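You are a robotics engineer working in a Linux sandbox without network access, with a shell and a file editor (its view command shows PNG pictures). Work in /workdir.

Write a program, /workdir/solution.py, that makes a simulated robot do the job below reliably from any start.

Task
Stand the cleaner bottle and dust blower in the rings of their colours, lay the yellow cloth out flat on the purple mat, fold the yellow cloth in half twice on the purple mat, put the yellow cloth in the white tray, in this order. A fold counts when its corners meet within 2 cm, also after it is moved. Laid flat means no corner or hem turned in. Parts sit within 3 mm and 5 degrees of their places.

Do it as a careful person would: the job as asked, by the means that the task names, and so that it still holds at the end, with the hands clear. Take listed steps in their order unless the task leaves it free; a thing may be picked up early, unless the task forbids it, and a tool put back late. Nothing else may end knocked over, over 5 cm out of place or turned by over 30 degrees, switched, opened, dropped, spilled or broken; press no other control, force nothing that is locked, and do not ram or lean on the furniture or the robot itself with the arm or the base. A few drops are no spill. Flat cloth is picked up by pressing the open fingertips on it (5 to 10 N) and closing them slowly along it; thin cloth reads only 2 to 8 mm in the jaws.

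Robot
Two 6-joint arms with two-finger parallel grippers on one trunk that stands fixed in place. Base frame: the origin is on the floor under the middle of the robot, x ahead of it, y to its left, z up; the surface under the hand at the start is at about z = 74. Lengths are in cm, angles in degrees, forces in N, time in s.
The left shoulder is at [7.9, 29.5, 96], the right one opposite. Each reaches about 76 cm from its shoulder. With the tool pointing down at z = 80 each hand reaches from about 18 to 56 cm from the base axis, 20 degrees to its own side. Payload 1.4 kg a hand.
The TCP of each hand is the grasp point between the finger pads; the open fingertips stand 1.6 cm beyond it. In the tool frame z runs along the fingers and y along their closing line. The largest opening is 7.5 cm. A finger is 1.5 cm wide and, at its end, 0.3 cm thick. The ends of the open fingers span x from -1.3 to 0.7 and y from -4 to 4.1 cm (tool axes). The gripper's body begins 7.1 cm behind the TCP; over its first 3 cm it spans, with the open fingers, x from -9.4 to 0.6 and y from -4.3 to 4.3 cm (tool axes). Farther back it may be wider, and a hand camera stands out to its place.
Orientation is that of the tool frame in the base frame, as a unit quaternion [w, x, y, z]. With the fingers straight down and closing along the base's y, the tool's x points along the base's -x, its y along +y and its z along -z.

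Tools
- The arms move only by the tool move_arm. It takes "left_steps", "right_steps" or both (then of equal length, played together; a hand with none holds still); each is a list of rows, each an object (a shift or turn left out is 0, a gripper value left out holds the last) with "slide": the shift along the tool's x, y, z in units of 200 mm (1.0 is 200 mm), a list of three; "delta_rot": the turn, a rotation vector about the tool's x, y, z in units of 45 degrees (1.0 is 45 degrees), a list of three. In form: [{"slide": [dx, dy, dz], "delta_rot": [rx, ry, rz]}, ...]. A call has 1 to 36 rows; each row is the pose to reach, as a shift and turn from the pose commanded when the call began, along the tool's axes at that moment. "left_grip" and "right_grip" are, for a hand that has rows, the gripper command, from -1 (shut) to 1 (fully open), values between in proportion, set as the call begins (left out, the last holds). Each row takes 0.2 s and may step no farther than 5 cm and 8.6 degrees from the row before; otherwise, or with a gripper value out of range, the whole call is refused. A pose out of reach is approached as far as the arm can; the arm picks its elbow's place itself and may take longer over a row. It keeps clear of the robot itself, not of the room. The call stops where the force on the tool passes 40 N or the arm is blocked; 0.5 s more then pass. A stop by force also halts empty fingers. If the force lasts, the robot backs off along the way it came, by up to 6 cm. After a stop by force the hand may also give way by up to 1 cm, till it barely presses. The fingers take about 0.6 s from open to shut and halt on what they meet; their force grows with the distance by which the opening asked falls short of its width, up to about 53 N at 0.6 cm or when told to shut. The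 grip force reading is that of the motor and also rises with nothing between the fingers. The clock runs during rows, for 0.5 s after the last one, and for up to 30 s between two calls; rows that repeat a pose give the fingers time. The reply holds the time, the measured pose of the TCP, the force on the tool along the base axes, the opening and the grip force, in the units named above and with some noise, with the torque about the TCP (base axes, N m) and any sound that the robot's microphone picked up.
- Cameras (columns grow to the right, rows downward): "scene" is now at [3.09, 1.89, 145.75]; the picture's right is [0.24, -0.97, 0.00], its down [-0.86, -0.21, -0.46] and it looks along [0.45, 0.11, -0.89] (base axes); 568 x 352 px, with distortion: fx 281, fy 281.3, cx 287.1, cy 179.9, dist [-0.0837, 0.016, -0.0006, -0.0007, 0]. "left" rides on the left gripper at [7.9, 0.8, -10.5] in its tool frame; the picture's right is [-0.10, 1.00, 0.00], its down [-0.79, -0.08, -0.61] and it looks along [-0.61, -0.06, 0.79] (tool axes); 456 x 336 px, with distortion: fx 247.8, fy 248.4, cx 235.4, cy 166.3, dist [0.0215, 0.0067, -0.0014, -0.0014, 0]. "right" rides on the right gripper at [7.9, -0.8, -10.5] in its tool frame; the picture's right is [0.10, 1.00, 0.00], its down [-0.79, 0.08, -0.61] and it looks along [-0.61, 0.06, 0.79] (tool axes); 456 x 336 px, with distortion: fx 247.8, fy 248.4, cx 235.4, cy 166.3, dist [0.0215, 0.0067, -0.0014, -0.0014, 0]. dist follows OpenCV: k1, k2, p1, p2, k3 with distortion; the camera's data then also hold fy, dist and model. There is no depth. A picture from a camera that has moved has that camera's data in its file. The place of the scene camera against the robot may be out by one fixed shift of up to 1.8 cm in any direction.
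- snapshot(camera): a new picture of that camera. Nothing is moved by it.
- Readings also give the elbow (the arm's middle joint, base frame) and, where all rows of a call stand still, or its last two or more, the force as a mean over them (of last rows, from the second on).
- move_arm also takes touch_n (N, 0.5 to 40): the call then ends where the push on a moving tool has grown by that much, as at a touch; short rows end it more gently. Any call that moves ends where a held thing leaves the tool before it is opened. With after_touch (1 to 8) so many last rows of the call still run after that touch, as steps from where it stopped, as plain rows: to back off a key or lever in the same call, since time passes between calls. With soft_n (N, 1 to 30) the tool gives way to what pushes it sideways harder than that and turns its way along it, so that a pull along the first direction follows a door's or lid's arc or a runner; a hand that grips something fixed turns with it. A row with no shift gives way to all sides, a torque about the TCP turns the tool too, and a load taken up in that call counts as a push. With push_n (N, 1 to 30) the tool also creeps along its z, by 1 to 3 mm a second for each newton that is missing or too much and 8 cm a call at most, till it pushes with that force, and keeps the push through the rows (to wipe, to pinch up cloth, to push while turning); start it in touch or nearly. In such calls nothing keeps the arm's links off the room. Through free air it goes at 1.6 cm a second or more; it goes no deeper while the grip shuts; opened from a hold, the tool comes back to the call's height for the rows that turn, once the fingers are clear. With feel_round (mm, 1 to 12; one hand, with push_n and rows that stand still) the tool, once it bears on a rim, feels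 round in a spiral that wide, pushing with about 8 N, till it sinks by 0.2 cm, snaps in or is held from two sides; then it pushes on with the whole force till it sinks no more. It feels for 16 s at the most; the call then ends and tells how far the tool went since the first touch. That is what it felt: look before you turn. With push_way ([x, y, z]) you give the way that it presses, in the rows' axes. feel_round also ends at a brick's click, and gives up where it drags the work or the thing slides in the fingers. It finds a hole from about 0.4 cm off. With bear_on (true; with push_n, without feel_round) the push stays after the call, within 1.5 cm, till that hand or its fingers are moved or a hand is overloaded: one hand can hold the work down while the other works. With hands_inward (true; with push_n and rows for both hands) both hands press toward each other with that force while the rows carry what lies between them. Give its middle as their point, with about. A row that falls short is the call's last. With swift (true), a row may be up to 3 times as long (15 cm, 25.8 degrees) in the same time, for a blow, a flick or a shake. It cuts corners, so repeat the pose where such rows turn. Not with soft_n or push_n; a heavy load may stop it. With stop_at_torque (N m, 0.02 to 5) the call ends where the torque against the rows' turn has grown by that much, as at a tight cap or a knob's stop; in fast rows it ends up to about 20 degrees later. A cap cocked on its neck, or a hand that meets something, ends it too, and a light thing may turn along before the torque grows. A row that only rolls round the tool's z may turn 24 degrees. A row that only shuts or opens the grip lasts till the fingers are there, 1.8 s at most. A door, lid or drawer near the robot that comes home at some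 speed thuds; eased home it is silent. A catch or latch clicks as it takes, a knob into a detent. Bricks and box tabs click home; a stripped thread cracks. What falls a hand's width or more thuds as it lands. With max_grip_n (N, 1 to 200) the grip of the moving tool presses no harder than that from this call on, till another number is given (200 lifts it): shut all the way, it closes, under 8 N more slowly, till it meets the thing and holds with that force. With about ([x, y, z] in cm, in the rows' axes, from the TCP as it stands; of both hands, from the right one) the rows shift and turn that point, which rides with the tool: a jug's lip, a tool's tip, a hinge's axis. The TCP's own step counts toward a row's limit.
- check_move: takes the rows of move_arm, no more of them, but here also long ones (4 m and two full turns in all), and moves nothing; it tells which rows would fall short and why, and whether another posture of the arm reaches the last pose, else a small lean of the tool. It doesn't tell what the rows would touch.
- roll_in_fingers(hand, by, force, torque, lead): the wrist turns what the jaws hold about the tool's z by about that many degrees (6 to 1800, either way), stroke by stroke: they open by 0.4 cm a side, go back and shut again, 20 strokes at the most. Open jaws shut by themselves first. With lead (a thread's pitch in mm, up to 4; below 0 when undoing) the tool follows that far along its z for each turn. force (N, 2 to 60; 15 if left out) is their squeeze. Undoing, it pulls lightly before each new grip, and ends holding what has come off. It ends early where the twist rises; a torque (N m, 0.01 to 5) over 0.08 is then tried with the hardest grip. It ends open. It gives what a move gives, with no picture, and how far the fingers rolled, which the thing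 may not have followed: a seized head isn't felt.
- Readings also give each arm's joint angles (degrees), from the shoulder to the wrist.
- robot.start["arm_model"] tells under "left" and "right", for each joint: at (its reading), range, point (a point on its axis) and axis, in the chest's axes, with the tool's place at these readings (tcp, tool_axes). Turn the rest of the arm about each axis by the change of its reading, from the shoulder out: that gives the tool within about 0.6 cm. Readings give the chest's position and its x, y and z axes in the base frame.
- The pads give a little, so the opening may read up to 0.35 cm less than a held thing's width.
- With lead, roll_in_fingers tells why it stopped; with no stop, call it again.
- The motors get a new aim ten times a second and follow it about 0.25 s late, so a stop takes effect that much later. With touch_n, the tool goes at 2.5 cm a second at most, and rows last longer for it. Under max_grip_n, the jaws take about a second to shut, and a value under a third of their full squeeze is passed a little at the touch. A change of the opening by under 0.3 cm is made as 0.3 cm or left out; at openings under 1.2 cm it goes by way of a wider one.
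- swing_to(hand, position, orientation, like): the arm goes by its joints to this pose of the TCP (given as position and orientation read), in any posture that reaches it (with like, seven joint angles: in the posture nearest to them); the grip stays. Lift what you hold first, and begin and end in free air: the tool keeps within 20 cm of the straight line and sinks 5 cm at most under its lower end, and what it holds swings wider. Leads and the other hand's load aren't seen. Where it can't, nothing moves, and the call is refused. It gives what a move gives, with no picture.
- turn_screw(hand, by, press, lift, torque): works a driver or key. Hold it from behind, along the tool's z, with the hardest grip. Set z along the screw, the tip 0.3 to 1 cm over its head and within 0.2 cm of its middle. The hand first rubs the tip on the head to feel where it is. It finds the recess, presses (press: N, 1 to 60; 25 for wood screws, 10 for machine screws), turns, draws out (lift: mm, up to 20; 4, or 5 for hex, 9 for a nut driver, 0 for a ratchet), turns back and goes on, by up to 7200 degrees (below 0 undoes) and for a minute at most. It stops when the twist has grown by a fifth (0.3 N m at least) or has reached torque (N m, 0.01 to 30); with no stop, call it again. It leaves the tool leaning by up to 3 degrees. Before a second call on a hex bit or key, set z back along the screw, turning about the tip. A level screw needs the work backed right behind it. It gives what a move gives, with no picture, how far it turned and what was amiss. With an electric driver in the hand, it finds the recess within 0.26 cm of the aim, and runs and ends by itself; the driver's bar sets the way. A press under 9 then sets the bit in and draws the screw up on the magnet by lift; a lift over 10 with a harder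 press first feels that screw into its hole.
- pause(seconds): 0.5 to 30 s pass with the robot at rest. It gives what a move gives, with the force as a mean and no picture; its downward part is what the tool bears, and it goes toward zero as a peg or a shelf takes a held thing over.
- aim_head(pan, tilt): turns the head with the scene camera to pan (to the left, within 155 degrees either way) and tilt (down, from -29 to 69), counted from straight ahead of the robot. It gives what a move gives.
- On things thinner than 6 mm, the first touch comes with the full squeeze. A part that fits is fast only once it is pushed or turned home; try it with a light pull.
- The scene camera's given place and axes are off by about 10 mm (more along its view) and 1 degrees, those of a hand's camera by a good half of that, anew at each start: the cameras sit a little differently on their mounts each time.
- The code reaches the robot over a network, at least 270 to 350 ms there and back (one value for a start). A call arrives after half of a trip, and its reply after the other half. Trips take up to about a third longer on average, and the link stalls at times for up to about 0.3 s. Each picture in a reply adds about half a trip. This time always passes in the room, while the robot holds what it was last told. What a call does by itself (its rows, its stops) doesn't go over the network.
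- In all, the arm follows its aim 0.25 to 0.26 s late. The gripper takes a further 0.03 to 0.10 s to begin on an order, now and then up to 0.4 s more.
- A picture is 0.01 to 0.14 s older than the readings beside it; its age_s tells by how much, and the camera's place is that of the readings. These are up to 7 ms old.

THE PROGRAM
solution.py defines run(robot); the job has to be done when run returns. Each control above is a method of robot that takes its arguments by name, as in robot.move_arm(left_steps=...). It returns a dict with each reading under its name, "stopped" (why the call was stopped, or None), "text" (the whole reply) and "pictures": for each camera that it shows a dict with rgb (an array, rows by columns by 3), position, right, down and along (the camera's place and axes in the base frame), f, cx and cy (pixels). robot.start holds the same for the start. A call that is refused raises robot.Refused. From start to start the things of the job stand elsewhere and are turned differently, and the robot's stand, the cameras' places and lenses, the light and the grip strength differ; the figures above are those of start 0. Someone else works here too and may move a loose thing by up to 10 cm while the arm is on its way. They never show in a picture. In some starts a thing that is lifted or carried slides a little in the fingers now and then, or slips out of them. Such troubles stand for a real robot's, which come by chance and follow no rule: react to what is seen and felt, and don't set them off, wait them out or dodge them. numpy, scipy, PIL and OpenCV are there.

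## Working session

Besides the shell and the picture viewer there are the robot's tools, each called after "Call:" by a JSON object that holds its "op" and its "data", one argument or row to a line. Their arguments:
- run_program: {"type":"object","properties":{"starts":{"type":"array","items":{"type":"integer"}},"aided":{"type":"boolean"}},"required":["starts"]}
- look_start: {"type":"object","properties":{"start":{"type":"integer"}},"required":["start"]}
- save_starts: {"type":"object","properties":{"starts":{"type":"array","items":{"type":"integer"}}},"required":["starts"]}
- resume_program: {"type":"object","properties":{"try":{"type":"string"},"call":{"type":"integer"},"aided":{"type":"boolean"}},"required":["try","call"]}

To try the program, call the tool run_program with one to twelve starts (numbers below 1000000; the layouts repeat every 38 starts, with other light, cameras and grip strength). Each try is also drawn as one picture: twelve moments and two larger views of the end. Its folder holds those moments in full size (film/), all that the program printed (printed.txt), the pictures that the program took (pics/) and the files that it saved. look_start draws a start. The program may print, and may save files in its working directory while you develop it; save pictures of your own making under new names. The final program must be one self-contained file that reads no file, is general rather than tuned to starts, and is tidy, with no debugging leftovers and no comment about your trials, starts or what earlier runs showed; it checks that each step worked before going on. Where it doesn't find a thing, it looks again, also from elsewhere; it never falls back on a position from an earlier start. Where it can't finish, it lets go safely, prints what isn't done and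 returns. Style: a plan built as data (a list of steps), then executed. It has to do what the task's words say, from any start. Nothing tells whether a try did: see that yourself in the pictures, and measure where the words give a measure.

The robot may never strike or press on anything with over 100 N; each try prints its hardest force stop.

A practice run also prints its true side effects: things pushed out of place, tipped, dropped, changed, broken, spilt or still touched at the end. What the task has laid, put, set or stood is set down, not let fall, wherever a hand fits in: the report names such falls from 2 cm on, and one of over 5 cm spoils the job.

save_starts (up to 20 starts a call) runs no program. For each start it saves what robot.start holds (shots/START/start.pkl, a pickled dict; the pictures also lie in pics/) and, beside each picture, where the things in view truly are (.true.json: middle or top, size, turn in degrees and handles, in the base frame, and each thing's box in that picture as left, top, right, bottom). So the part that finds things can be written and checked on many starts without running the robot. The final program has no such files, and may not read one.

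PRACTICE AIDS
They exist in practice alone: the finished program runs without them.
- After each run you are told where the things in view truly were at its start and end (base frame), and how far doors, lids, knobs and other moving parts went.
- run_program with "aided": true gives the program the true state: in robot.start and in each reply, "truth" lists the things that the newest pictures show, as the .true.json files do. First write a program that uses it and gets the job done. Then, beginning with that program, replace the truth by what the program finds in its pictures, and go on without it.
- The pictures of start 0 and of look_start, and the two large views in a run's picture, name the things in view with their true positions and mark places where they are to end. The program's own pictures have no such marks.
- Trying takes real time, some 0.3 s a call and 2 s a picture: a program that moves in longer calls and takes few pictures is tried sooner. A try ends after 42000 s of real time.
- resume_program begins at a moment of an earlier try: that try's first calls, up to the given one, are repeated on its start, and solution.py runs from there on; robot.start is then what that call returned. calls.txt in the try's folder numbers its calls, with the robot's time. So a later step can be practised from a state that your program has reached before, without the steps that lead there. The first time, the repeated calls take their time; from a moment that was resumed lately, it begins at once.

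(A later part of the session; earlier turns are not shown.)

```bash
cd /workdir && cat src/10_geometry.py src/20_rig.py
```

```text
import collections
import math

import cv2
import numpy as np
from scipy.spatial.transform import Rotation

HANDS = ("left", "right")
UP = np.array([0.0, 0.0, 1.0])
FINGERS_DOWN = np.diag([-1.0, 1.0, -1.0])
TIP = 1.6             # the fingertips stand this far beyond the TCP
JAWS = 7.5            # largest opening

# Hue and its leeway, range of saturation, range of brightness.
COLOURS = {"purple": (266, 30, (0.2, 1), (0.1, 1)), "yellow": (48, 17, (0.28, 1), (0.06, 1)),
           "red": (2, 20, (0.4, 1), (0.08, 1)), "blue": (214, 21, (0.33, 1), (0.1, 1)),
           "pale": (0, 180, (0, 0.27), (0.25, 1)), "black": (0, 180, (0, 1), (0, 0.27))}


class Trouble(Exception):
    """A step cannot be finished."""


class Setback(Exception):
    """One attempt at a step has failed."""


# ---------------------------------------------------------------- geometry

def turn(vector):
    """Rotation matrix of a rotation vector in degrees."""
    return Rotation.from_rotvec(np.array(vector, float), degrees=True).as_matrix()


def turn_of(matrix):
    return Rotation.from_matrix(matrix).as_rotvec(degrees=True)


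def unit(v):
    v = np.asarray(v, float)
    return v / (np.linalg.norm(v, axis=-1, keepdims=True) + 1e-12)


def length(v):
    return np.linalg.norm(v, axis=-1)


def heading(degrees):
    return np.array([math.cos(math.radians(degrees)), math.sin(math.radians(degrees))])


def bearing(v):
    return math.degrees(math.atan2(v[1], v[0]))


def wrap(degrees, period=360.0):
    return (degrees + period / 2) % period - period / 2


def left_of(v):
    v = np.asarray(v, float)
    return np.stack([-v[..., 1], v[..., 0]], -1)


def at(xy, z):
    xy = np.asarray(xy, float)[..., :2]
    return np.concatenate([xy, np.broadcast_to(z, xy.shape[:-1])[..., None]], -1)


def facing(yaw, lean=0.0, roll=0.0):
    """Tool axes with the camera looking along yaw and the fingers leaning that way from straight down."""
    return turn([0, 0, yaw]) @ turn([0, -lean, 0]) @ FINGERS_DOWN @ turn([0, 0, roll])


def other(hand):
    return HANDS[hand == "left"]


class Linkage:
    """Closed-form kinematics of one arm, with its lengths taken from the arm model."""

    JOINTS = [0, 1, 3, 4, 5, 6]

    def __init__(self, model, chest):
        points = np.array(model["point"], float)[self.JOINTS] + chest
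        axes = unit(np.array(model["axis"], float)[self.JOINTS])
        self.limits = np.array(model["range"], float)[self.JOINTS]
        self.base = points[0, :2]
        self.sign = np.sign(axes[0, 2])
        self.shoulder = np.array([length(points[1, :2] - self.base), points[1, 2]])
        self.upper = length(points[2] - points[1])
        self.fore = length(points[3] - points[2])
        reading = np.array(model["at"], float)[self.JOINTS]
        out = at(heading(self.sign * reading[0]), 0)
        forearm = points[3] - points[2]
        self.crook = reading[1] + reading[2] - math.degrees(math.atan2(forearm @ out, forearm[2]))
        wrist = points[4] + axes[4] * ((points[3] - points[4]) @ axes[4])
        self.link = length(wrist - points[3])
        self.wrist = np.array(model["tool_axes"], float) @ (wrist - chest - model["tcp"])

    def chain(self, q):
        """Shoulder, elbow and both wrist joints, then the TCP and the tool axes."""
        yaw = self.sign * q[0]
        out = at(heading(yaw), 0)
        joints = [at(self.base, self.shoulder[1]) + out * self.shoulder[0]]
        pitch = q[1] + q[2] + q[3]
        for size, angle in ((self.upper, q[1]), (self.fore, q[1] + q[2] - self.crook), (self.link, pitch)):
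            joints.append(joints[-1] + size * (out * math.sin(math.radians(angle)) + UP * math.cos(math.radians(angle))))
        first, second, third = turn([[0, 0, yaw], [0, pitch - 180, 0], [self.sign * (90 - q[4]), 0, 0]])
        axes = first @ second @ third @ FINGERS_DOWN @ turn([0, 0, self.sign * q[5]])
        return np.array(joints), joints[-1] - axes @ self.wrist, axes

    def forward(self, q):
        return self.chain(q)[1:]

    def inverse(self, position, axes):
        """Joint angles for a tool pose; a negative elbow angle says that it is too far away."""
        wrist = position + axes @ self.wrist
        yaw = bearing(wrist[:2] - self.base)
        out = at(heading(yaw), 0)
        along = axes[:, 2]
        pitch = math.atan2(along @ out, along[2]) % (2 * math.pi)
        swing = math.degrees(math.asin(np.clip(along[:2] @ left_of(out), -1, 1)))
        r = length(wrist[:2] - self.base) - self.shoulder[0] - self.link * math.sin(pitch)
        z = wrist[2] - self.shoulder[1] - self.link * math.cos(pitch)
        cosine = (r * r + z * z - self.upper ** 2 - self.fore ** 2) / (2 * self.upper * self.fore)
        bend = math.acos(min(max(cosine, -1), 1))
        shoulder = math.degrees(math.atan2(r, z) - math.atan2(self.fore * math.sin(bend), self.upper + self.fore * math.cos(bend)))
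        elbow = math.degrees(bend) + self.crook - 200 * max(cosine - 1, 0)
        back = out * math.cos(pitch) - UP * math.sin(pitch)
        roll = math.degrees(math.atan2(-(back @ axes[:, 1]), back @ axes[:, 0]))
        return np.array([self.sign * yaw, shoulder, elbow, math.degrees(pitch) - shoulder - elbow,
                         90 - self.sign * swing, self.sign * roll])

    def slack(self, q):
        """Degrees left before a joint ends or the elbow is straight."""
        return min((q - self.limits[:, 0]).min(), (self.limits[:, 1] - q).min(), q[2] - self.crook - 12)


class View:
    """A picture with its camera: projects points of the room and casts rays through pixels."""

    def __init__(self, picture):
        self.rgb = np.asarray(picture["rgb"])
        self.given = (np.array(picture["position"], float),
                      Rotation.from_matrix(np.array([picture[k] for k in ("right", "down", "along")], float).T).as_matrix())
        self.position, self.axes = self.given
        self.focal = picture["f"]
        self.lens = np.array([[picture["f"], 0, picture["cx"]], [0, picture.get("fy", picture["f"]), picture["cy"]], [0, 0, 1.0]])
        self.distortion = np.array(picture.get("dist", np.zeros(5)), float)
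        self.smooth = cv2.GaussianBlur(self.rgb.astype(np.float32), (0, 0), 0.7)
        self.hue, self.saturation, self.value = cv2.split(cv2.cvtColor(self.smooth / 255, cv2.COLOR_RGB2HSV))
        self.colours = {}

    def project(self, points):
        local = (np.asarray(points, float) - self.position) @ self.axes
        x, y = np.moveaxis(local[..., :2] / np.maximum(local[..., 2:], 1e-3), -1, 0)
        r2 = np.minimum(x * x + y * y, 2.5)
        k1, k2, p1, p2, k3 = self.distortion
        gain = 1 + r2 * (k1 + r2 * (k2 + r2 * k3))
        u = x * gain + 2 * p1 * x * y + p2 * (r2 + 2 * x * x)
        v = y * gain + p1 * (r2 + 2 * y * y) + 2 * p2 * x * y
        return np.stack([u, v], -1) * self.lens.diagonal()[:2] + self.lens[:2, 2]

    def local_rays(self, pixels):
        pixels = np.asarray(pixels, float)
        if not pixels.size:
            return np.zeros((0, 3))
        flat = cv2.undistortPointsIter(pixels.reshape(-1, 1, 2), self.lens, self.distortion, None, None,
                                       (cv2.TERM_CRITERIA_COUNT, 12, 0))
        return unit(at(flat.reshape(pixels.shape), 1.0))

    def rays(self, pixels):
        return self.local_rays(pixels) @ self.axes.T

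    def on_plane(self, pixels, z):
        rays = self.rays(pixels)
        return self.position + rays * ((z - self.position[2]) / np.minimum(rays[..., 2:], -1e-3))

    def shows(self, pixels, margin=2):
        height, width = self.hue.shape
        return np.all((pixels >= margin) & (pixels <= np.array([width, height]) - 1 - margin), -1)

    def colour(self, name):
        """Which pixels have a named colour."""
        if name not in self.colours:
            hue, width, saturation, value = COLOURS[name]
            self.colours[name] = ((np.abs(wrap(self.hue - hue)) <= width) & (self.saturation >= saturation[0]) &
                                  (self.saturation <= saturation[1]) & (self.value >= value[0]) & (self.value <= value[1]))
        return self.colours[name]


def sample(image, pixels):
    """Values of an image between its pixels; zero outside of it."""
    spots = np.asarray(pixels, np.float32)
    rows = spots.reshape(-1, spots.shape[-2] if spots.ndim > 1 else 1, 2)
    if not rows.size:
        return np.zeros(spots.shape[:-1] + image.shape[2:])
    return cv2.remap(np.asarray(image, np.float32), rows, None, cv2.INTER_LINEAR).reshape(spots.shape[:-1] + image.shape[2:])


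def outlines(mask, least=100):
    found = cv2.findContours(mask.astype(np.uint8), cv2.RETR_EXTERNAL, cv2.CHAIN_APPROX_NONE)[0]
    return sorted((c[:, 0].astype(float) for c in found if cv2.contourArea(c) >= least), key=len, reverse=True)


def outward(outline, span=3):
    """Unit normals of a closed outline."""
    normals = unit(left_of(np.roll(outline, -span, 0) - np.roll(outline, span, 0)))
    return -normals * np.sign(cv2.contourArea(outline.astype(np.float32), True))


def steepest(image, pixels, normals, reach):
    """Where a grey image rises most along each normal, or a coloured one changes most, and by how much a pixel."""
    steps = np.arange(-reach - 0.5, reach + 0.51, 0.25)
    values = sample(image, pixels[:, None] + steps[:, None] * normals[:, None])
    rise = values[:, 4:] - values[:, :-4]
    if rise.ndim == 3:
        rise = length(rise)
    peak = rise.max(1)
    near = np.abs(np.arange(rise.shape[1]) - rise.argmax(1)[:, None]) < 8
    weight = np.clip(rise - 0.7 * peak[:, None], 0, None) * near
    return pixels + normals * (weight @ steps[2:-2] / (weight.sum(1) + 1e-9))[:, None], peak


def grid(reach, step):
    """Points of a square grid round the origin."""
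    ticks = np.arange(-reach, reach + step / 2, step)
    return np.stack(np.meshgrid(ticks, ticks, indexing="ij"), -1).reshape(-1, 2)


# ---------------------------------------------------------------- the robot

# Balls (x, y, z, radius in the tool's frame) that cover a finger, from its inner face on, and the rest of the hand.
FINGER_BALLS = np.array([(0, 0.15, 1, 0.6), (-1, 0.7, -2, 1.4), (-1, 1, -5.5, 1.5), (-4, 1, -5.5, 1.5), (-8, 1, -7, 1.5)])
HAND_BALLS = np.array([(-4.4, 0, -12, 4.6), (-4.4, 0, -17, 4.5), (8, 0, -11, 2.4)])
LIMB_RADII = (7.0, 5.5, 4.5)


def hand_balls(opening=JAWS):
    finger = FINGER_BALLS + [0, opening / 2, 0, 0]
    return np.vstack([finger, finger * [1, -1, 1, 1], HAND_BALLS])


def room_between(a, b):
    """The least distance between two sets of balls."""
    return (length(a[:, None, :3] - b[:, :3]) - a[:, 3:] - b[:, 3]).min()


class Arm:
    """One arm: its linkage, its calibration and the pose that it was last told."""

    def __init__(self, hand, start):
        self.hand = hand
        self.linkage = Linkage(start["arm_model"][hand], np.array(start["chest position"], float))
        self.offsets = np.zeros(6)
        self.take(start)
        self.told = self.read
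        self.adrift = False

    def take(self, reply):
        w, x, y, z = reply[self.hand + "_orientation"]
        self.read = np.array(reply[self.hand + "_position"], float), Rotation.from_quat([x, y, z, w]).as_matrix()
        self.joints = self.linkage.inverse(*self.read)
        self.gap = reply[self.hand + "_finger_gap"]
        self.force = np.array(reply.get(self.hand + "_mean force", reply[self.hand + "_ft_force"]), float)

    @property
    def pose(self):
        """Where the tool truly is."""
        return self.linkage.forward(self.joints + self.offsets)

    @property
    def goal(self):
        """Where the tool would truly be if it had followed its last command exactly."""
        return self.linkage.forward(self.linkage.inverse(*self.told) + self.offsets)

    def command_for(self, pose):
        q = self.linkage.inverse(*pose)
        if q[2] <= self.linkage.crook:
            return pose
        return self.linkage.forward(q - self.offsets)

    def slack(self, pose):
        return self.linkage.slack(self.linkage.inverse(*pose) - self.offsets)

    def bearing_to(self, point):
        return bearing(np.asarray(point)[:2] - self.linkage.base)

    def balls(self, pose):
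        """Balls that cover the whole arm when its tool has a pose."""
        joints, hand = self.linkage.chain(self.linkage.inverse(*pose))[0], hand_balls(4.5)
        limbs = [np.c_[np.linspace(a, b, 6), np.full(6, radius)] for a, b, radius in zip(joints, joints[1:], LIMB_RADII)]
        return np.vstack(limbs + [np.c_[pose[0] + hand[:, :3] @ pose[1].T, hand[:, 3]]])


def between(a, b, share):
    return a[0] + (b[0] - a[0]) * share, a[1] @ turn(turn_of(a[1].T @ b[1]) * share)


def shifted(pose, shift):
    return pose[0] + shift, pose[1]


def in_steps(starts, legs, step, twist=7.5):
    """Cuts the legs of a way into steps; a leg holds one pose for each hand."""
    rows = []
    for leg in legs:
        count = max(max(length(b[0] - a[0]) / step, length(turn_of(a[1].T @ b[1])) / twist) for a, b in zip(starts, leg))
        count = max(1, math.ceil(count))
        rows += [[between(a, b, (i + 1) / count) for a, b in zip(starts, leg)] for i in range(count)]
        starts = leg
    return rows


class Rig:
    """The robot, moved by true poses in the base frame."""

    def __init__(self, robot):
        self.robot = robot
        self.arms = {hand: Arm(hand, robot.start) for hand in HANDS}

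    def call(self, name, **arguments):
        reply = getattr(self.robot, name)(**arguments)
        if "left_position" in reply:
            for arm in self.arms.values():
                arm.take(reply)
        return reply

    def move(self, ways, step=3.5, hold=0, opening=None, exact=False, **options):
        """Moves the hands through their way points, step cm a row; says whether they got through.

        With exact, the command makes up for how far each hand now rests off its last command."""
        arms = [self.arms[hand] for hand in ways]
        ways = [way if isinstance(way, list) else [way] for way in ways.values()]
        if exact:
            ways = [[shifted(pose, np.clip(arm.goal[0] - arm.pose[0], -1, 1)) for pose in way] for arm, way in zip(arms, ways)]
        rows = in_steps([arm.goal for arm in arms], zip(*ways), step)
        rows = [[arm.command_for(pose) for arm, pose in zip(arms, row)] for row in rows + rows[-1:] * hold]
        rows = in_steps([arm.told for arm in arms], rows, 4.9, 8.4)
        for first in range(0, len(rows), 36):
            part = rows[first:first + 36]
            arguments = dict(options)
            for arm, poses in zip(arms, zip(*part)):
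                position, axes = arm.told
                arguments[arm.hand + "_steps"] = [{"slide": ((p - position) @ axes / 20).round(6).tolist(),
                                                   "delta_rot": (turn_of(axes.T @ a) / 45).round(6).tolist()} for p, a in poses]
                if opening is not None:
                    arguments[arm.hand + "_grip"] = 2 * opening / JAWS - 1
            reply = self.call("move_arm", **arguments)
            yielding = "push_n" in options or "soft_n" in options
            short = bool(reply["stopped"])
            for arm, pose in zip(arms, part[-1]):
                short |= not yielding and (length(arm.read[0] - pose[0]) > 2.5 or length(turn_of(arm.read[1].T @ pose[1])) > 8)
            for arm, pose in zip(arms, part[-1]):
                arm.told = arm.read if short or yielding or arm.adrift else pose
                arm.adrift = short or yielding
            if short:
                return False
        return True

    def grip(self, hands, opening, **options):
        """Opens or shuts fingers with the hands at rest."""
        for hand in hands:
            options.update({hand + "_steps": [{}], hand + "_grip": 2 * opening / JAWS - 1})
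        self.call("move_arm", **options)
```

```bash
cd /workdir && cat src/85_fold.py && cat dev/b.sh dev/e30.py dev/x.py dev/y.py dev/w.py
```

```text
HALF = 17.7                 # the width of a folded half
BARE = 0.6                  # how far the lower hem is to stand out, so that a pinch takes both layers
FIRST_WAY = 50              # the first fold is laid askew, so that both arms get at the line of the second
SECOND_WAY = 145            # the way in which the second fold is laid
GATHER = 4.5                # the opening from which a fold's line is pinched up
FIRM = 10                   # the push that keeps both fingertips from slipping on the cloth
SCOOP = 2.8                 # the opening that takes all layers between the fingers


class Folder(Draper):
    """Folds the flat cloth twice and draws it into the tray."""

    def lying(self, way, depth, width, leeway, what):
        """The edges of the cloth, if it lies on the mat with these measures along a way and across it."""
        quad = Quad(self.survey_bench(), self.survey.mat_yaw + way)
        inner = quad.corners + 0.4 * leeway * unit(quad.middle - quad.corners)
        if not (quad.measures(depth, width, leeway) and quad.ragged < leeway + 0.3 and self.on_mat(inner)):
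            raise Setback(f"the yellow cloth does not lie {what} on the mat")
        return quad

    @staticmethod
    def stations(grip, middle, ahead, end, way, tilt):
        """Fingertips on the way that lifts a fold's line, turns it and lays it down at an end, the hems trailing."""
        (point, axes), rows = grip, []
        point = point + 0.1 * unit(point - middle)
        hung = end - 22 * way
        for place, height, turned, tilted in ((middle, 10, 0, 0), ((2 * middle + hung) / 3, 18, 0.3, 0), (hung, 21.5, 1, 0),
                                              (end - 21 * way, 17, 1, 0.3), (end - 8.5 * way, 5, 1, 1), (end - way, 2, 1, 1),
                                              (end, 1.5, 1, 1)):
            spin = turn(UP * turned * wrap(bearing(way) - bearing(ahead)))
            rows.append((place + spin[:2, :2] @ (point - middle), height, turn(at(left_of(way), 0) * tilt * tilted) @ spin @ axes))
        return rows

    def fold(self, ahead, end, way, tilt):
        """Lifts the cloth by the line that both hands hold; the half that lay ahead of it comes to lie underneath."""
        middle = np.mean([self.place_of(hand) for hand in HANDS], 0)
        ways = {hand: [self.above(*row) for row in self.stations((self.place_of(hand), self.worker.tips(hand)[1]), middle, ahead, end, way, tilt)]
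                for hand in HANDS}
        self.carry({hand: rows[:3] for hand, rows in ways.items()}, step=2, hold=2)
        self.carry({hand: rows[3:] for hand, rows in ways.items()}, step=1.6, hold=1)
        self.rig.grip(HANDS, 3)
        self.worker.sweep({hand: [shifted(rows[-1], at(way * tilt / 10, 2))] for hand, rows in ways.items()}, step=1.5)
        self.rise(HANDS)

    def hem_misses(self, quad, aside):
        """How far the upper half is to go toward the fold, at a distance right and left of its middle."""
        middle = quad.corners[[0, 3]].mean(0)
        self.hover({"right": middle}, {"right": facing(bearing(quad.ahead), 25)}, 5)
        bare = bare_hem(self.survey.look("right"), self.worker.table + 0.2, middle, quad.ahead, (-aside, aside))
        if bare is None:
            bare = np.minimum(2 * (HALF - 0.2 - quad.sides[[0, 2]]), -0.1)
        return dict(zip(("right", "left"), BARE - bare))

    def match_hems(self):
        """Slides the upper half of the first fold till the lower hem stands out evenly and by very little."""
        aside = SIDE / 2 - 5
        for attempt in range(6):
            quad = self.lying(FIRST_WAY, HALF + 0.5, SIDE + 0.5, 3.5, "folded")
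            misses = self.hem_misses(quad, aside)
            slack = 1 + attempt / 6
            if abs(misses["left"] + misses["right"]) < 0.3 * slack and abs(misses["left"] - misses["right"]) < 0.5 * slack:
                return
            hem, fold = quad.corners[[0, 3]].mean(0), quad.corners[1:3].mean(0)
            depth = (fold - hem) @ quad.ahead - 4 if max(misses.values(), key=abs) > 0 else 6
            points = {hand: hem + depth * quad.ahead + sign * aside * quad.left for hand, sign in SIGN.items()}
            axes = {hand: self.worker.reaching(hand, self.above(points[hand] + 3 * quad.ahead, 0, facing(bearing(-quad.left), 8)))[1]
                    for hand in HANDS}
            self.hover(points, axes, 3.5, opening=0)
            self.press(points, axes, 4, 0.3)
            self.slide({hand: (miss + 0.25 * np.sign(miss)) * quad.ahead for hand, miss in misses.items() if abs(miss) > 0.12})
            self.rise(HANDS, 5)
        raise Setback("the hems of the yellow cloth do not meet")

    def fold_once(self):
        """Lifts the cloth by its middle line, lays it down folded and matches its hems."""
        quad = self.lying(0, SIDE, SIDE, 1.6, "flat")
        points = {"left": quad.corners[2:].mean(0) - 1.5 * quad.left, "right": quad.corners[:2].mean(0) + 1.5 * quad.left}
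        axes = {hand: facing(bearing(-sign * quad.left), 8) for hand, sign in SIGN.items()}
        self.hover(points, axes, 4, GATHER)
        self.pinch(points, axes, (FIRM, FIRM))
        way = heading(self.survey.mat_yaw + FIRST_WAY)
        middle = self.spot(max(41.5, self.near + 20), min(self.robot_line + 4, self.tray_side - 20))
        self.fold(quad.ahead, middle + (HALF / 2 - 1.2) * way, way, 0)
        self.match_hems()
        self.lying(FIRST_WAY, HALF, SIDE, 1.7, "folded")

    def edge_near(self, hand, place, inward, axes, opening):
        """The point of an edge that a hand finds near a place when it hovers there."""
        self.hover({hand: place}, {hand: axes}, 4, opening)
        sheet = self.sheet(hand, 0.15)
        return place + inward * np.mean([sheet.edge_offset(place + aside * left_of(inward), inward, 2.5) for aside in (-4, 4)])

    def pinch_layers(self, hand, place, inward, axes, depths):
        """Pinches both layers of the strip with the fingertips' lowest corners just inside of its edge."""
        edge = self.edge_near(hand, place, inward, axes, GATHER)
        corner = 0.7 * np.sign(-axes[2, 0]) * axes[:2, 0]
        for depth in depths:
            self.press({hand: edge + depth * inward - corner}, {hand: axes}, FIRM, 0.3)
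            self.bear_down([hand], FIRM, hold=7, opening=0)
            if self.arms[hand].gap >= EMPTY:
                return self.held.add(hand)
            self.worker.sweep({hand: [self.above(self.place_of(hand) - inward, 2, axes)]})
            self.rig.grip([hand], GATHER)
        raise Setback("the fingers came up empty")

    def fold_twice(self):
        """Pinches the strip across its middle, at the lower hem that stands out and at the fold, and lays it down by that line."""
        quad = self.lying(FIRST_WAY, HALF, SIDE, 1.7, "folded")
        yaw, spine = bearing(quad.ahead), quad.corners[1:3].mean(0)
        self.pinch_layers("right", quad.corners[[0, 3]].mean(0), quad.ahead, facing(yaw, 30), (0.22, 0.42, 0.65))
        axes = max(facing(yaw, -20), facing(yaw + 180, 20), key=lambda axes: min(self.arms["left"].slack(self.touching(spine, axes, 4)), 4))
        self.pinch_layers("left", spine, -quad.ahead, axes, (0.6, 1.2))
        end = self.spot(41, min(self.robot_line + 6, self.tray_side - 22))
        self.fold(quad.left, end, heading(self.survey.mat_yaw + SECOND_WAY), 30)
        self.lying(SECOND_WAY, HALF, HALF, 2.2, "folded twice")

    def in_compartment(self):
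        """Whether the folded cloth lies in the tray's large compartment."""
        middle, yaw = self.worker.in_tray(CLOTH_SPOT), self.worker.tray[1]
        quad = Quad(Sheet(self.worker.overview(), self.survey, TRAY_FLOOR + 0.4), yaw)
        inside = np.abs((quad.corners - middle[:2]) @ turn([0, 0, yaw])[:2, :2]).max() < COMPARTMENT / 2 + 0.5
        return inside and quad.measures(HALF, HALF, 2.8)

    @staticmethod
    def leading(way, tilt):
        """Tool axes for a hand that leads along a way with one finger above the other."""
        return turn(at(heading(way + 90), 0) * tilt) @ facing(way - 90)

    def scoop(self, quad):
        """Slips the lower finger under the last fold and shuts the jaws on all layers; gives how far in they hold."""
        edge, way, axes = quad.corners[1:3].mean(0), quad.ahead, self.leading(bearing(quad.ahead), 57)
        lower = axes[:, 1] * (SCOOP / 2 + 0.3)
        start = edge + 1.3 * way - lower[:2]
        self.hover({"left": start + way}, {"left": axes}, 5, SCOOP)
        self.press({"left": start}, {"left": axes}, 3, -lower[2])
        self.slide({"left": -3.3 * way}, 3, step=0.2)
        self.rig.grip(["left"], 0)
        self.held.add("left")
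        return (edge - self.fingertips("left")[:2]) @ way

    def draw_into_tray(self):
        """Draws the cloth by its last fold over the tray's rim, so that its layers stay together."""
        worker, quad = self.worker, self.lying(SECOND_WAY, HALF, HALF, 2.2, "folded twice")
        end = HALF / 2 - self.scoop(quad)
        first, last = bearing(quad.ahead), worker.tray[1] + 90
        way = [self.above(self.place_of("left") + 5 * unit(quad.ahead + heading(last)), 3, self.leading(first + wrap(last - first) / 4, 52))]
        way += [(worker.in_tray((CLOTH_SPOT[0], aside), height), self.leading(last + askew, tilt))
                for aside, height, askew, tilt in ((-19, 5, 15, 48), (-12, 5.5, 5, 46), (end - 8, 4.5, 0, 44), (end, 2.4, 0, 38))]
        self.carry({"left": way}, step=1.2, hold=1)
        self.rig.grip(["left"], 2)
        worker.sweep({"left": [shifted(way[-1], at(3.3 * heading(last), 2.8))]}, step=0.8)
        self.rise(["left"])
        if not self.in_compartment():
            raise Setback("the yellow cloth does not lie folded in the tray")
#!/bin/bash
cd /workdir; cat src/*.py dev/hooks.py dev/x.py dev/y.py ${2:+dev/$2.py} dev/$1.py > solution.py; python -m py_compile solution.py && echo built
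SETBACKS = 1; ROUNDS = 8
def _saved(name):
    def f(s, r, *a): save_state(s.worker, '%s%d' % (name, len(LOG)))
    return f
after(Folder, 'fold_once', _saved('strip')); after(Folder, 'fold_twice', _saved('packet'))
run = guarded(whole)
import traceback
def true_cloth():
    c = next((t for t in LOG[-1][2].get('truth', []) if 'cloth' in t['name']), None)
    return (own(c['own_corners']), c) if c else (None, None)
def gaps_text(kind, way=None):
    C, c = true_cloth()
    if C is None: return ''
    C = C @ turn([0, 0, bearing(way) if way is not None else WORK[0].survey.mat_yaw + (FIRST_WAY if kind == 1 else SECOND_WAY - 90)])
    D = length(C[:, None] - C[None])
    if kind == 1:
        pairs = min((((0, 1), (2, 3)), ((0, 3), (1, 2))), key=lambda p: max(D[q] for q in p))
        out = []
        for a, b in sorted(pairs, key=lambda q: -C[q[0], 1]):
            if C[a, 2] < C[b, 2]: a, b = b, a
            out.append('%.2f (%.1f %.1f %.1f)' % (D[a, b], *(C[a] - C[b])))
        return 'max %.2f  L %s R %s' % (max(D[q] for q in pairs), *out)
    m = C.mean(0) * [1, 1, 0]
    return 'max %.2f ' % D.max() + ' '.join('(%.1f %.1f %.1f)' % tuple(p - m) for p in C[np.argsort(-C[:, 2])])
def quad_text(s, q):
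    t = 'sides %s ragged %.1f blunt %.1f mid %s yaw %.0f' % (q.sides.round(1), q.ragged, q.blunt, s.on_bench(q.middle).round(1), bearing(q.ahead) - s.survey.mat_yaw)
    return t
_sb = Setback.__init__
def _setback(self, *a):
    f = sys._getframe(1); names = []
    while f and len(names) < 4: names.append(f.f_code.co_name); f = f.f_back
    dbg('  !! SETBACK', *a, '<'.join(names)); Exception.__init__(self, *a)
Setback.__init__ = _setback
def _init(s, r, robot):
    if not WORK: WORK.append(s)
after(Worker, '__init__', _init)
def _stood(s, r, thing):
    dbg('== stood', thing.name, 't=%.0f' % now())
    if thing is BLOWER: WORK.append(1); save_state(s.worker, 'stood')
after(Stander, 'stand', _stood)
def announce(cls, *names):
    for n in names: before(cls, n, lambda s, *a, n=n, **k: dbg('-- %s' % n, short([x for x in a if isinstance(x, (float, int, str))]), 't=%.0f' % now()))
announce(Spreader, 'trail', 'fetch', 'lay_forward', 'lay_backward', 'open_out')
announce(Draper, 'put_down')
announce(Folder, 'fold_once', 'fold_twice', 'draw_into_tray')
after(Draper, 'pinch', lambda s, r, points, axes, *a, **k: dbg('   pinched', ' '.join('%s %s yaw %.0f lean %.0f gap %.2f' % (h, s.on_bench(p).round(1), wrap(bearing(axes[h][:2, 1]) - 90), math.degrees(math.acos(min(1, -axes[h][2, 2]))), s.arms[h].gap) for h, p in points.items())))
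def _flat(s, r, sheet):
    q = Quad(sheet, s.survey.mat_yaw); dbg('   flat?', r, 'share %.2f' % sheet.share, quad_text(s, q))
    if r: dbg('== FLAT t=%.0f' % now(), cloth_text(true_cloth()[1]) if true_cloth()[1] else ''); save_state(s.worker, 'flat')
after(Spreader, 'is_flat', _flat)
after(Spreader, 'hems_of', lambda s, r, sheet: dbg('   hems', ' '.join('%.1f:%s-%s' % (f, s.on_bench(sheet.points[a]).round(), s.on_bench(sheet.points[b]).round()) for f, a, b in r[:3])))
_lying = Folder.lying
def lying(s, way, depth, width, leeway, what):
    caller = sys._getframe(1).f_code.co_name
    TAG[0] = what.replace(' ', '_'); sb = s.survey_bench
    def spy():
        sheet = sb(); dbg('   lying', what, quad_text(s, Quad(sheet, s.survey.mat_yaw + way)))
        if caller in ('fold_once', 'match_hems') and what == 'folded': dbg('== FOLD1' if leeway < 3 else '== rough1', gaps_text(1))
        if (caller, what) == ('fold_twice', 'folded twice'): dbg('== FOLD2' if leeway < 3 else '== rough2', gaps_text(2))
        return sheet
    s.survey_bench = spy
    try: return _lying(s, way, depth, width, leeway, what)
    finally: del s.survey_bench
Folder.lying = lying
after(Folder, 'in_compartment', lambda s, r: dbg('== TRAY', r, gaps_text(2), 't=%.0f' % now()))
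PEEKS = [True]
def ends_text(s, hand, along):
    C = true_cloth()[0]
    if C is None: return ''
    D = length(C[:, :2] - s.fingertips(hand)[:2]); side = (C[:, :2] - s.fingertips(hand)[:2]) @ along
    return '%s gap %.2f +%s -%s' % (hand, s.arms[hand].gap, D[side > 0].round(1), D[side < 0].round(1))
def _fold(s, ahead, end, way, tilt):
    if PEEKS: peek('pinched'); dbg('   held', *[ends_text(s, h, ahead) for h in HANDS])
before(Folder, 'fold', _fold)
def resumed(robot, state):
    w = load_state(robot, state); WORK.append(1)
    for a in w.arms.values(): a.told = a.read; a.adrift = True
    w.rig.move({h: a.goal for h, a in w.arms.items()})
    return w
def run_number(): return int(os.getcwd().split('/')[-1].split('_')[0])
whole = run
def guarded(f):
    def run(robot):
        try: f(robot)
        except (Trouble, Setback) as e: dbg('TROUBLE', e); peek('trouble')
        except Exception: dbg('CRASH', traceback.format_exc())
        finally: dbg('== END t=%.0f' % now()); dump(robot, TAGS)
    return run


after(Folder, 'hem_misses', lambda s, r, *a: dbg('   misses L %.2f R %.2f' % (r['left'], r['right'])))
after(Folder, 'pinch_layers', lambda s, r, h, *a: dbg('   layers', h, 'gap', s.arms[h].gap))
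after(Folder, 'scoop', lambda s, r, q: dbg('   scooped gap', s.arms['left'].gap, 'tips in %.1f' % ((q.corners[1:3].mean(0) - s.fingertips('left')[:2]) @ q.ahead), 'h %.1f' % s.height('left')))
< truncated lines 252-267 >
...bove(d.spot(x, y + s * (span + e) / 2), z, facing(d.survey.mat_yaw - 90 * s, lean)) for x, y, z, e in S] for h, s in SIGN.items()}
    end = end or (33 if way < 0 else 50); top = end - way * (17.7 + drag)
    d.carry(st((x0, y0, 10, 0), ((x0 + top) / 2, 0, lift, 0.2), (top - 2 * way, 0, lift, 0.2)), step=2, hold=2)
    dbg('hanging', corners_now(d, 'hang').round(1).tolist())
    d.carry(st((top, 0, 17, 0.2), (top + way * 13, 0, 5, 0.2), (end - way, 0, 2, 0.2), (end, 0, 1.5, 0)), step=1.6, hold=1)
    corners_now(d, 'laid'); dbg('laid', gaps_text(1))
    d.rig.grip(HANDS, 3); d.rise(HANDS); d.worker.park(); corners_now(d, 'fold1'); dbg('== FOLD1', gaps_text(1))
def probe(d, h, p, axes, opening, force, tag, lift=5, back=True, **kw):
    w = d.worker
    w.travel(h, d.touching(p, axes, 5), opening=opening, hold=1, max_grip_n=200)
    d.rig.move({h: d.touching(p, axes, 1.0)}, step=1.2, exact=True); d.settle([h], force); h0 = d.height(h)
    d.bear_down([h], force, hold=8, opening=0, **kw); g0 = d.arms[h].gap
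    w.sweep({h: [d.above(d.place_of(h), lift, axes)]}, step=1.5)
    peek(tag); dbg('>>', tag, 'opening', opening, 'force', force, 'h %.2f' % h0, 'gap', g0, d.arms[h].gap)
    if back:
        d.lower([h], 0.2); d.bear_down([h], 5, hold=5, opening=opening); d.rise([h], 6)
def pre_ridge(d, h, p, yaw, opening, lean=10):
    axes = facing(yaw, lean); w = d.worker
    w.travel(h, d.touching(p, axes, 5), opening=opening, hold=1, max_grip_n=200)
    d.rig.move({h: d.touching(p, axes, 0.9)}, step=1.2, exact=True); d.settle([h], 6)
    d.bear_down([h], 6, hold=8, opening=0); dbg('ridge gap', d.arms[h].gap)
    w.sweep({h: [d.above(d.place_of(h), 1.0, axes)]}, step=1); d.rig.grip([h], 3); d.rise([h], 7)
def hem_pairs(d):
    C = corners_now(d)[:, :2]; k = min(((0, 1, 2, 3), (0, 3, 1, 2)), key=lambda p: length(C[p[0]] - C[p[1]]))
    return sorted([C[list(k[:2])].mean(0), C[list(k[2:])].mean(0)], key=lambda p: -p[1])
def ridge_fold(d, S, N, lift=7, opening=7.5, at_share=0.5, tip=1.5, roll=35, top=19.5, drag=4, end=7, lean=5):
    w, h = d.worker, 'left'; n = unit(N - S); left = left_of(n); axes = facing(bearing(n), lean)
    probe(d, h, S + 1.5 * n, axes, opening, 8, 'spine', lift=lift, back=False); peek('spine', h)
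    d.lower([h], lift - 3); d.rig.grip([h], 4.5)
    w.sweep({h: [d.above(d.place_of(h), 9, axes)]}); peek('ridge', h); peek('ridge')
    c = S + (N - S) * at_share - 0.8 * n
    w.sweep({h: [d.above(c, 9, axes)]}); w.sweep({h: [d.above(c, tip, axes)]}, step=1.5, exact=True); peek('around', h)
    d.rig.grip([h], 0); dbg('ridge gap', d.arms[h].gap); peek('shut', h)
    e = c + end * left; s = e - (16 + drag) * left
    rolled = lambda a: turn(at(n, 0) * a) @ axes
    w.sweep({h: [d.above(c, 10, axes), d.above((c + s) / 2, top, axes), d.above(s - 2 * left, top, axes)]}, step=2, hold=2); peek('hang'); peek('hang', h); dbg('hang', gaps_text(2))
    w.sweep({h: [d.above(s, 15, rolled(-roll / 3)), d.above(s + 11 * left, 5, rolled(-roll)), d.above(e - left, 2, rolled(-roll)), d.above(e, 1.2, rolled(-roll))]}, step=1.6, hold=1)
    peek('laid'); dbg('laid', gaps_text(2)); peek('laid', h)
    d.rig.grip([h], 3); w.sweep({h: [d.above(e + 4 * left, 4, rolled(-roll)), d.above(e + 6 * left, 10, axes)]}); peek('free', h); w.park(); peek('fold2'); dbg('== FOLD2', gaps_text(2))

def to_tray(d, place, axes, up=8, end=8.4):
    w = d.worker; base = facing(w.tray[1], 0).T; rel = facing(d.survey.mat_yaw, 0).T @ axes
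    way = [(w.in_tray((CLOTH_SPOT[0], aside), height), facing(w.tray[1], 0) @ rel) for aside, height in ((-20, up - 2), (-15, up), (-3, up), (3, 5), (end - .8, 2.6), (end, 1.6))]
    ahead = [tips for tips in way if (tips[0][:2] - place)[1] > 3]
    w.sweep({'left': [d.above(place + [0, 1], 2, axes)] + ahead}, step=1.5, hold=1); peek('in'); dbg('in', gaps_text(2), d.arms['left'].gap)
def tray_across(d, opening=4.5):
    w = d.worker; q = Quad(d.survey_bench(), 0); p = q.corners[2:].mean(0) - 1.5 * q.left; axes = facing(bearing(-q.left), 8)
    probe(d, 'left', p, axes, opening, 8, 'edge', lift=2, back=False); dbg('pinched', gaps_text(2)); peek('edge', 'left')
    to_tray(d, p, axes, end=7)
    d.lower(['left'], 1.0); d.bear_down(['left'], 4, hold=3); d.bear_down(['left'], 4, hold=5, opening=opening + .5); d.rise(['left'], 8); peek('tray', 'left'); w.park(); peek('tray'); dbg('== TRAY', gaps_text(2))
def edge_axes(inward, way, lean, roll):
    return turn(at(left_of(inward), 0) * -roll) @ facing(bearing(way * left_of(inward)), lean)
def pair_choice(d, paths, inward, roll):
    w = d.worker; opts = {}
    for h in HANDS:
        opts[h] = []
        for way in (1, -1):
            for lean in (-25, -12, 0, 10, 20, 30, 40):
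                ax = edge_axes(inward[h], way, lean, roll); P = [d.touching(paths[h][0][0], ax, 0)] + [w.reaching(h, d.above(p, z, ax)) for p, z in paths[h][1:]]
                m = min(min(w.arms[h].slack(p) / 4 for p in P), 2)
                if m > 0.5: opts[h].append((m, ax, lean, [w.arms[h].balls(p) for p in P]))
    best = [(min(a[0], b[0], *(room_between(x, y) - ARMS_APART for x, y in zip(a[3], b[3]))) - 0.004 * (abs(a[2] - 8) + abs(b[2] - 8)), a[1], b[1], a[2], b[2]) for a in opts['left'] for b in opts['right']]
    best = max(best, key=lambda b: b[0]); dbg('choice %.1f' % best[0], best[3:], [round(wrap(bearing(a[:2, 1]) - 90)) for a in best[1:3]])
    return dict(zip(HANDS, best[1:3]))
def edge_fold(d, ends, v, kind, opening=4, out=0.5, roll=7, force=7, lift=20, ahead=6, drag=4, stretch=0.3, tilt=0, shift=0, slack=1.8):
    w = d.worker; u = unit(ends['right'] - ends['left']); inward = {'left': u, 'right': -u}
    v = left_of(u) * np.sign(left_of(u) @ v)
    points = {h: ends[h] + (opening / 2 - out) * inward[h] + shift * v for h in HANDS}; top = ahead - 17 - drag
    axes = pair_choice(d, {h: [(points[h], 0), (points[h] + (top - 2) * v, lift), (points[h] + ahead * v, 0)] for h in HANDS}, inward, roll)
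    d.rig.move({h: w.route(h, d.touching(points[h] - 3 * inward[h], axes[h], 7)) for h in HANDS}, opening=opening, max_grip_n=200)
    d.rig.move({h: d.touching(points[h], axes[h], 2.5) for h in HANDS}, step=1.5, hold=1)
    d.rig.move({h: d.touching(points[h], axes[h], 0.9) for h in HANDS}, step=1.2, exact=True); d.settle(HANDS, force)
    for h in HANDS: peek('down', h); dbg(h, 'off', (d.arms[h].pose[0] + TIP * d.arms[h].pose[1][:, 2])[:2] - points[h], 'h %.2f' % d.height(h))
    if slack: d.bear_down(HANDS, force, {h: slack * inward[h] for h in HANDS}, hold=2)
    d.bear_down(HANDS, force, hold=7, opening=0); d.held.update(HANDS)
    dbg('gaps', [d.arms[h].gap for h in HANDS])
    for h in HANDS: peek('shut', h)
    here = {h: d.place_of(h) for h in HANDS}; hinge = at(left_of(v), 0)
    def st(*S): return {h: [d.above(here[h] + k * v - e / 2 * inward[h], z, turn(hinge * t) @ axes[h]) for k, z, e, t in S] for h in HANDS}
    d.carry(st((0, 3, 0, 0), (0, 10, stretch, 0)), step=1.5); peek('half')
    d.carry(st((top / 2, lift, stretch, 0), (top - 2, lift, stretch, 0)), step=2, hold=2)
    dbg('hanging', corners_now(d, 'hang').round(1).tolist(), [d.arms[h].gap for h in HANDS])
    for h in HANDS: peek('hang', h)
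    d.carry(st((top, 16.5, stretch, 0), (top + 13, 5, stretch, tilt), (ahead - 1, 2.2, stretch, tilt), (ahead, 1.6, 0, tilt)), step=1.6, hold=1)
    corners_now(d, 'laid'); dbg('laid', gaps_text(kind))
    for h in HANDS: peek('laid', h)
    d.rig.grip(HANDS, 3); d.held.clear(); w.sweep(st((ahead, 3.5, 1, tilt), (ahead, 9, 5, 0)))
    for h in HANDS: peek('free', h)
    w.park(); corners_now(d, 'fold%d' % kind); dbg('== FOLD%d' % kind, gaps_text(kind))

def tent_fold(d, S, N, lift=9, opening=4, tip=1.5, roll=35, top=19.5, drag=4, end=7, lean=5, toward=3, pull=0):
    w, h = d.worker, 'left'; n = unit(N - S); left = left_of(n); axes = facing(bearing(n), lean); side = facing(bearing(-left), 8)
    probe(d, h, S + (opening / 2 - .5) * n, side, opening, 7, 'spine', lift=1.5, back=False); dbg('pinched', gaps_text(1))
    p = d.place_of(h) + toward * n
    w.sweep({h: [d.above(p, lift, side)]}, step=1.5); peek('tent'); peek('tent', h); dbg('tent', gaps_text(1))
    d.rig.grip([h], 3); w.sweep({h: [d.above(p, lift + 4, side)]})
    c = (S + N) / 2 - pull * n
    w.sweep({h: [d.above(c, lift + 3, axes)]}, opening=5); peek('ridge', h); peek('ridge')
    w.sweep({h: [d.above(c, tip, axes)]}, step=1.5, exact=True); peek('around', h)
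    d.rig.grip([h], 0); dbg('ridge gap', d.arms[h].gap); peek('shut', h)
    lay_packet(d, c, n, axes, roll, top, drag, end)
def lay_packet(d, c, n, axes, roll=35, top=19.5, drag=4, end=7):
    w, h = d.worker, 'left'; left = left_of(n)
    e = c + end * left; s = e - (16 + drag) * left
    rolled = lambda a: turn(at(n, 0) * a) @ axes
    w.sweep({h: [d.above(c, 10, axes), d.above((c + s) / 2, top, axes), d.above(s - 2 * left, top, axes)]}, step=2, hold=2); peek('hang'); dbg('hang', gaps_text(2))
    w.sweep({h: [d.above(s, 15, rolled(-roll / 3)), d.above(s + 11 * left, 5, rolled(-roll)), d.above(e - left, 2, rolled(-roll)), d.above(e, 1.2, rolled(-roll))]}, step=1.6, hold=1)
    peek('laid'); dbg('laid', gaps_text(2))
    d.rig.grip([h], 3); w.sweep({h: [d.above(e + 4 * left, 4, rolled(-roll)), d.above(e + 6 * left, 10, axes)]}); peek('free', h); w.park(); peek('fold2'); dbg('== FOLD2', gaps_text(2))
def nudge(d, points, shifts, kind, force=4, opening=3, yaw=None, lean=8, tag='nudge'):
    w = d.worker; axes = {h: facing(d.survey.mat_yaw if yaw is None else yaw * SIGN[h], lean) for h in points}
    for h in points: axes[h] = w.reaching(h, d.above(points[h] + shifts[h], 0, axes[h]))[1]
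    d.rig.move({h: w.route(h, d.touching(points[h], axes[h], 4)) for h in points}, opening=opening, hold=1)
    d.rig.move({h: d.touching(points[h], axes[h], 1.2) for h in points}, step=1.2, exact=True); d.settle(list(points), force)
    p0 = {h: d.arms[h].pose[0] for h in points}; C0 = corners_now(d, 'pre')
    d.slide(shifts, force); F = [d.arms[h].force.tolist() for h in points]
    moved = {h: (d.arms[h].pose[0] - p0[h]) for h in points}
    d.rise(list(points), 5); C1 = corners_now(d, 'post'); order = np.lexsort((-C0[:, 2], -np.round(C0[:, 1] - C0[:, 1].mean(), -1)))
    dbg('>>', tag, 'moved', *[v[:2].round(1) for v in moved.values()], 'F', *[f[2] for f in F], 'corners', ' '.join('(%.1f %.1f)' % tuple(v[:2]) for v in (C1 - C0)[order]), gaps_text(kind))
def corner_list(d):
    C = true_cloth()[0]; return ' '.join('(%.1f %.1f %.1f)' % tuple(p) for p in C)
def ridge2(d, lift=11, inset=1.2, spine_open=4, sink=3, opening=7.5, tip=0.9, share=0.47, eye=True, roll=35, pull=0):
    w = d.worker; q = Quad(d.survey_bench(), 0); dbg('strip', corner_list(d), gaps_text(1))
    spine, axes = q.corners[1:3].mean(0), facing(bearing(q.ahead), 8); inward = unit(q.corners[[0, 3]].mean(0) - spine); P = spine + inset * inward
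    if eye: w.travel('right', d.touching(spine + 17.5 * inward - 14 * q.left, facing(60, 20), 6), opening=7.5)
    def look(tag):
        peek(tag); dbg(tag, corner_list(d), 'gap', d.arms['left'].gap)
        if eye: peek(tag, 'right')
    d.hover({'left': P}, {'left': axes}, 4, spine_open); d.pinch({'left': P}, {'left': axes})
    d.carry({'left': [d.above(P + pull * inward, lift, axes)]}, step=1.5); look('up')
    d.carry({'left': [d.above(P + pull * inward, lift - sink, axes)]}, step=1.5); d.rig.grip(['left'], 4.5); d.rise(['left'], 5); look('free')
    if eye: w.park('right')
    c = spine + (17.5 * share + pull / 2) * inward
    d.hover({'left': c}, {'left': axes}, 10, opening=opening); peek('over', 'left')
    w.sweep({'left': [d.above(c, tip, axes)]}, step=1.5, exact=True); peek('around', 'left'); dbg('h %.2f' % d.height('left'))
    d.rig.grip(['left'], 0); peek('shut', 'left'); peek('shut'); dbg('shut', corner_list(d), 'gap', d.arms['left'].gap)
    lay_packet(d, c, -inward, axes, roll)
def two_fold(d, lift=7.5, feed=10.5, inside=3.0, opening=5.5, tip=0.8, roll=45, olean=38, oroll=20, top=17, end=7, lean_to=1.5, pull=0):
    w = d.worker; q = Quad(d.survey_bench(), 0); dbg('strip', corner_list(d), gaps_text(1))
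    spine, mouth = q.corners[1:3].mean(0), q.corners[[0, 3]].mean(0); n = unit(spine - mouth); left = left_of(n); P = spine - 1.2 * n
    rolled = lambda axes, a: turn(at(n, 0) * -a) @ axes
    A = facing(bearing(n), 8); S = rolled(facing(bearing(n) - 8, 4), roll); O = facing(bearing(n) + 8, olean)
    def look(tag, *cams):
        peek(tag); dbg(tag, corner_list(d), 'gaps', d.arms['left'].gap, d.arms['right'].gap, gaps_text(2)[:9])
        for c in cams: peek(tag, c)
    d.hover({'left': P}, {'left': A}, 4); d.pinch({'left': P}, {'left': A})
    d.carry({'left': [d.above(P, 5, A), d.above(P + pull * n, lift, A)]}, step=1.5); look('up')
    sheet = d.sheet(height=0.4); shift = np.mean([sheet.edge_offset(mouth + k * left + 1.5 * n, n, 4) for k in (-7, 7)]) + 1.5; dbg('mouth moved %.1f' % shift)
    Q = mouth + (shift + inside) * n
    d.hover({'right': Q - 3 * n}, {'right': O}, 4.5, opening); peek('over', 'right')
    w.sweep({'right': [d.above(Q, tip, O)]}, step=1.2, exact=True); peek('around', 'right'); dbg('h %.2f' % d.height('right'), d.fingertips('right')[:2] - Q)
    dbg('around', corner_list(d)); d.carry({'left': [d.above(P + (pull - 0.5) * n, feed, A)]}, step=1); peek('fed', 'right'); dbg('fed', corner_list(d))
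    d.rig.grip(['right'], 0); d.held.add('right'); look('shut', 'right')
    span = 14.5 - (inside - 2); c = (P + Q) / 2; e = c + end * left
    def st(*L): return {'left': [d.above(e - k * left + span / 2 * n, z + up, S) for k, z, up, r in L], 'right': [d.above(e - k * left - span / 2 * n, z, rolled(O, r)) for k, z, up, r in L]}
    d.carry({'left': [d.above(P - 0.5 * n, feed + 2, A)], 'right': [d.above(Q, 3, O)]}); look('both', 'right')
    d.carry(st((7, 10, 5, 0), (13.5, top, 2, 0), (21, top, 2, 0)), step=2, hold=2); look('hang', 'right')
    d.carry(st((19, top - 4, 2, 0), (10, 4.5, 1.5, oroll), (2, 2, 0.5, oroll), (0, 1.4, 0, oroll)), step=1.6, hold=1); look('laid', 'right')
    d.rig.grip(HANDS, 3); d.held.clear(); w.sweep(st((-4, 2.5, 1.5, oroll), (-6, 9, 1, 0))); peek('free', 'right'); w.park(); peek('fold2'); dbg('== FOLD2', gaps_text(2))


def _carry(s, r, ways, **k):
    peek('carry'); dbg('   carried', corner_list(s), [s.arms[h].gap for h in HANDS])
    if k.get('hold') == 1:
        for h in HANDS: peek('laid', h)
after(Folder, 'carry', _carry)
def _press(s, r, points, axes, force, stack=0):
    if len(points) == 1:
        for h in points: peek('down', h); dbg('   down', h, (s.fingertips(h)[:2] - points[h]).round(2), 'h %.2f' % s.height(h))
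after(Folder, 'press', _press)
after(Folder, 'pinch_layers', lambda s, r, h, *a: (peek('shut', h), peek('shut'), dbg('   shut', s.arms[h].gap, gaps_text(1))))
after(Folder, 'scoop', lambda s, r, q: (peek('scooped', 'left'), peek('scooped'), dbg('   ', gaps_text(2))))
```

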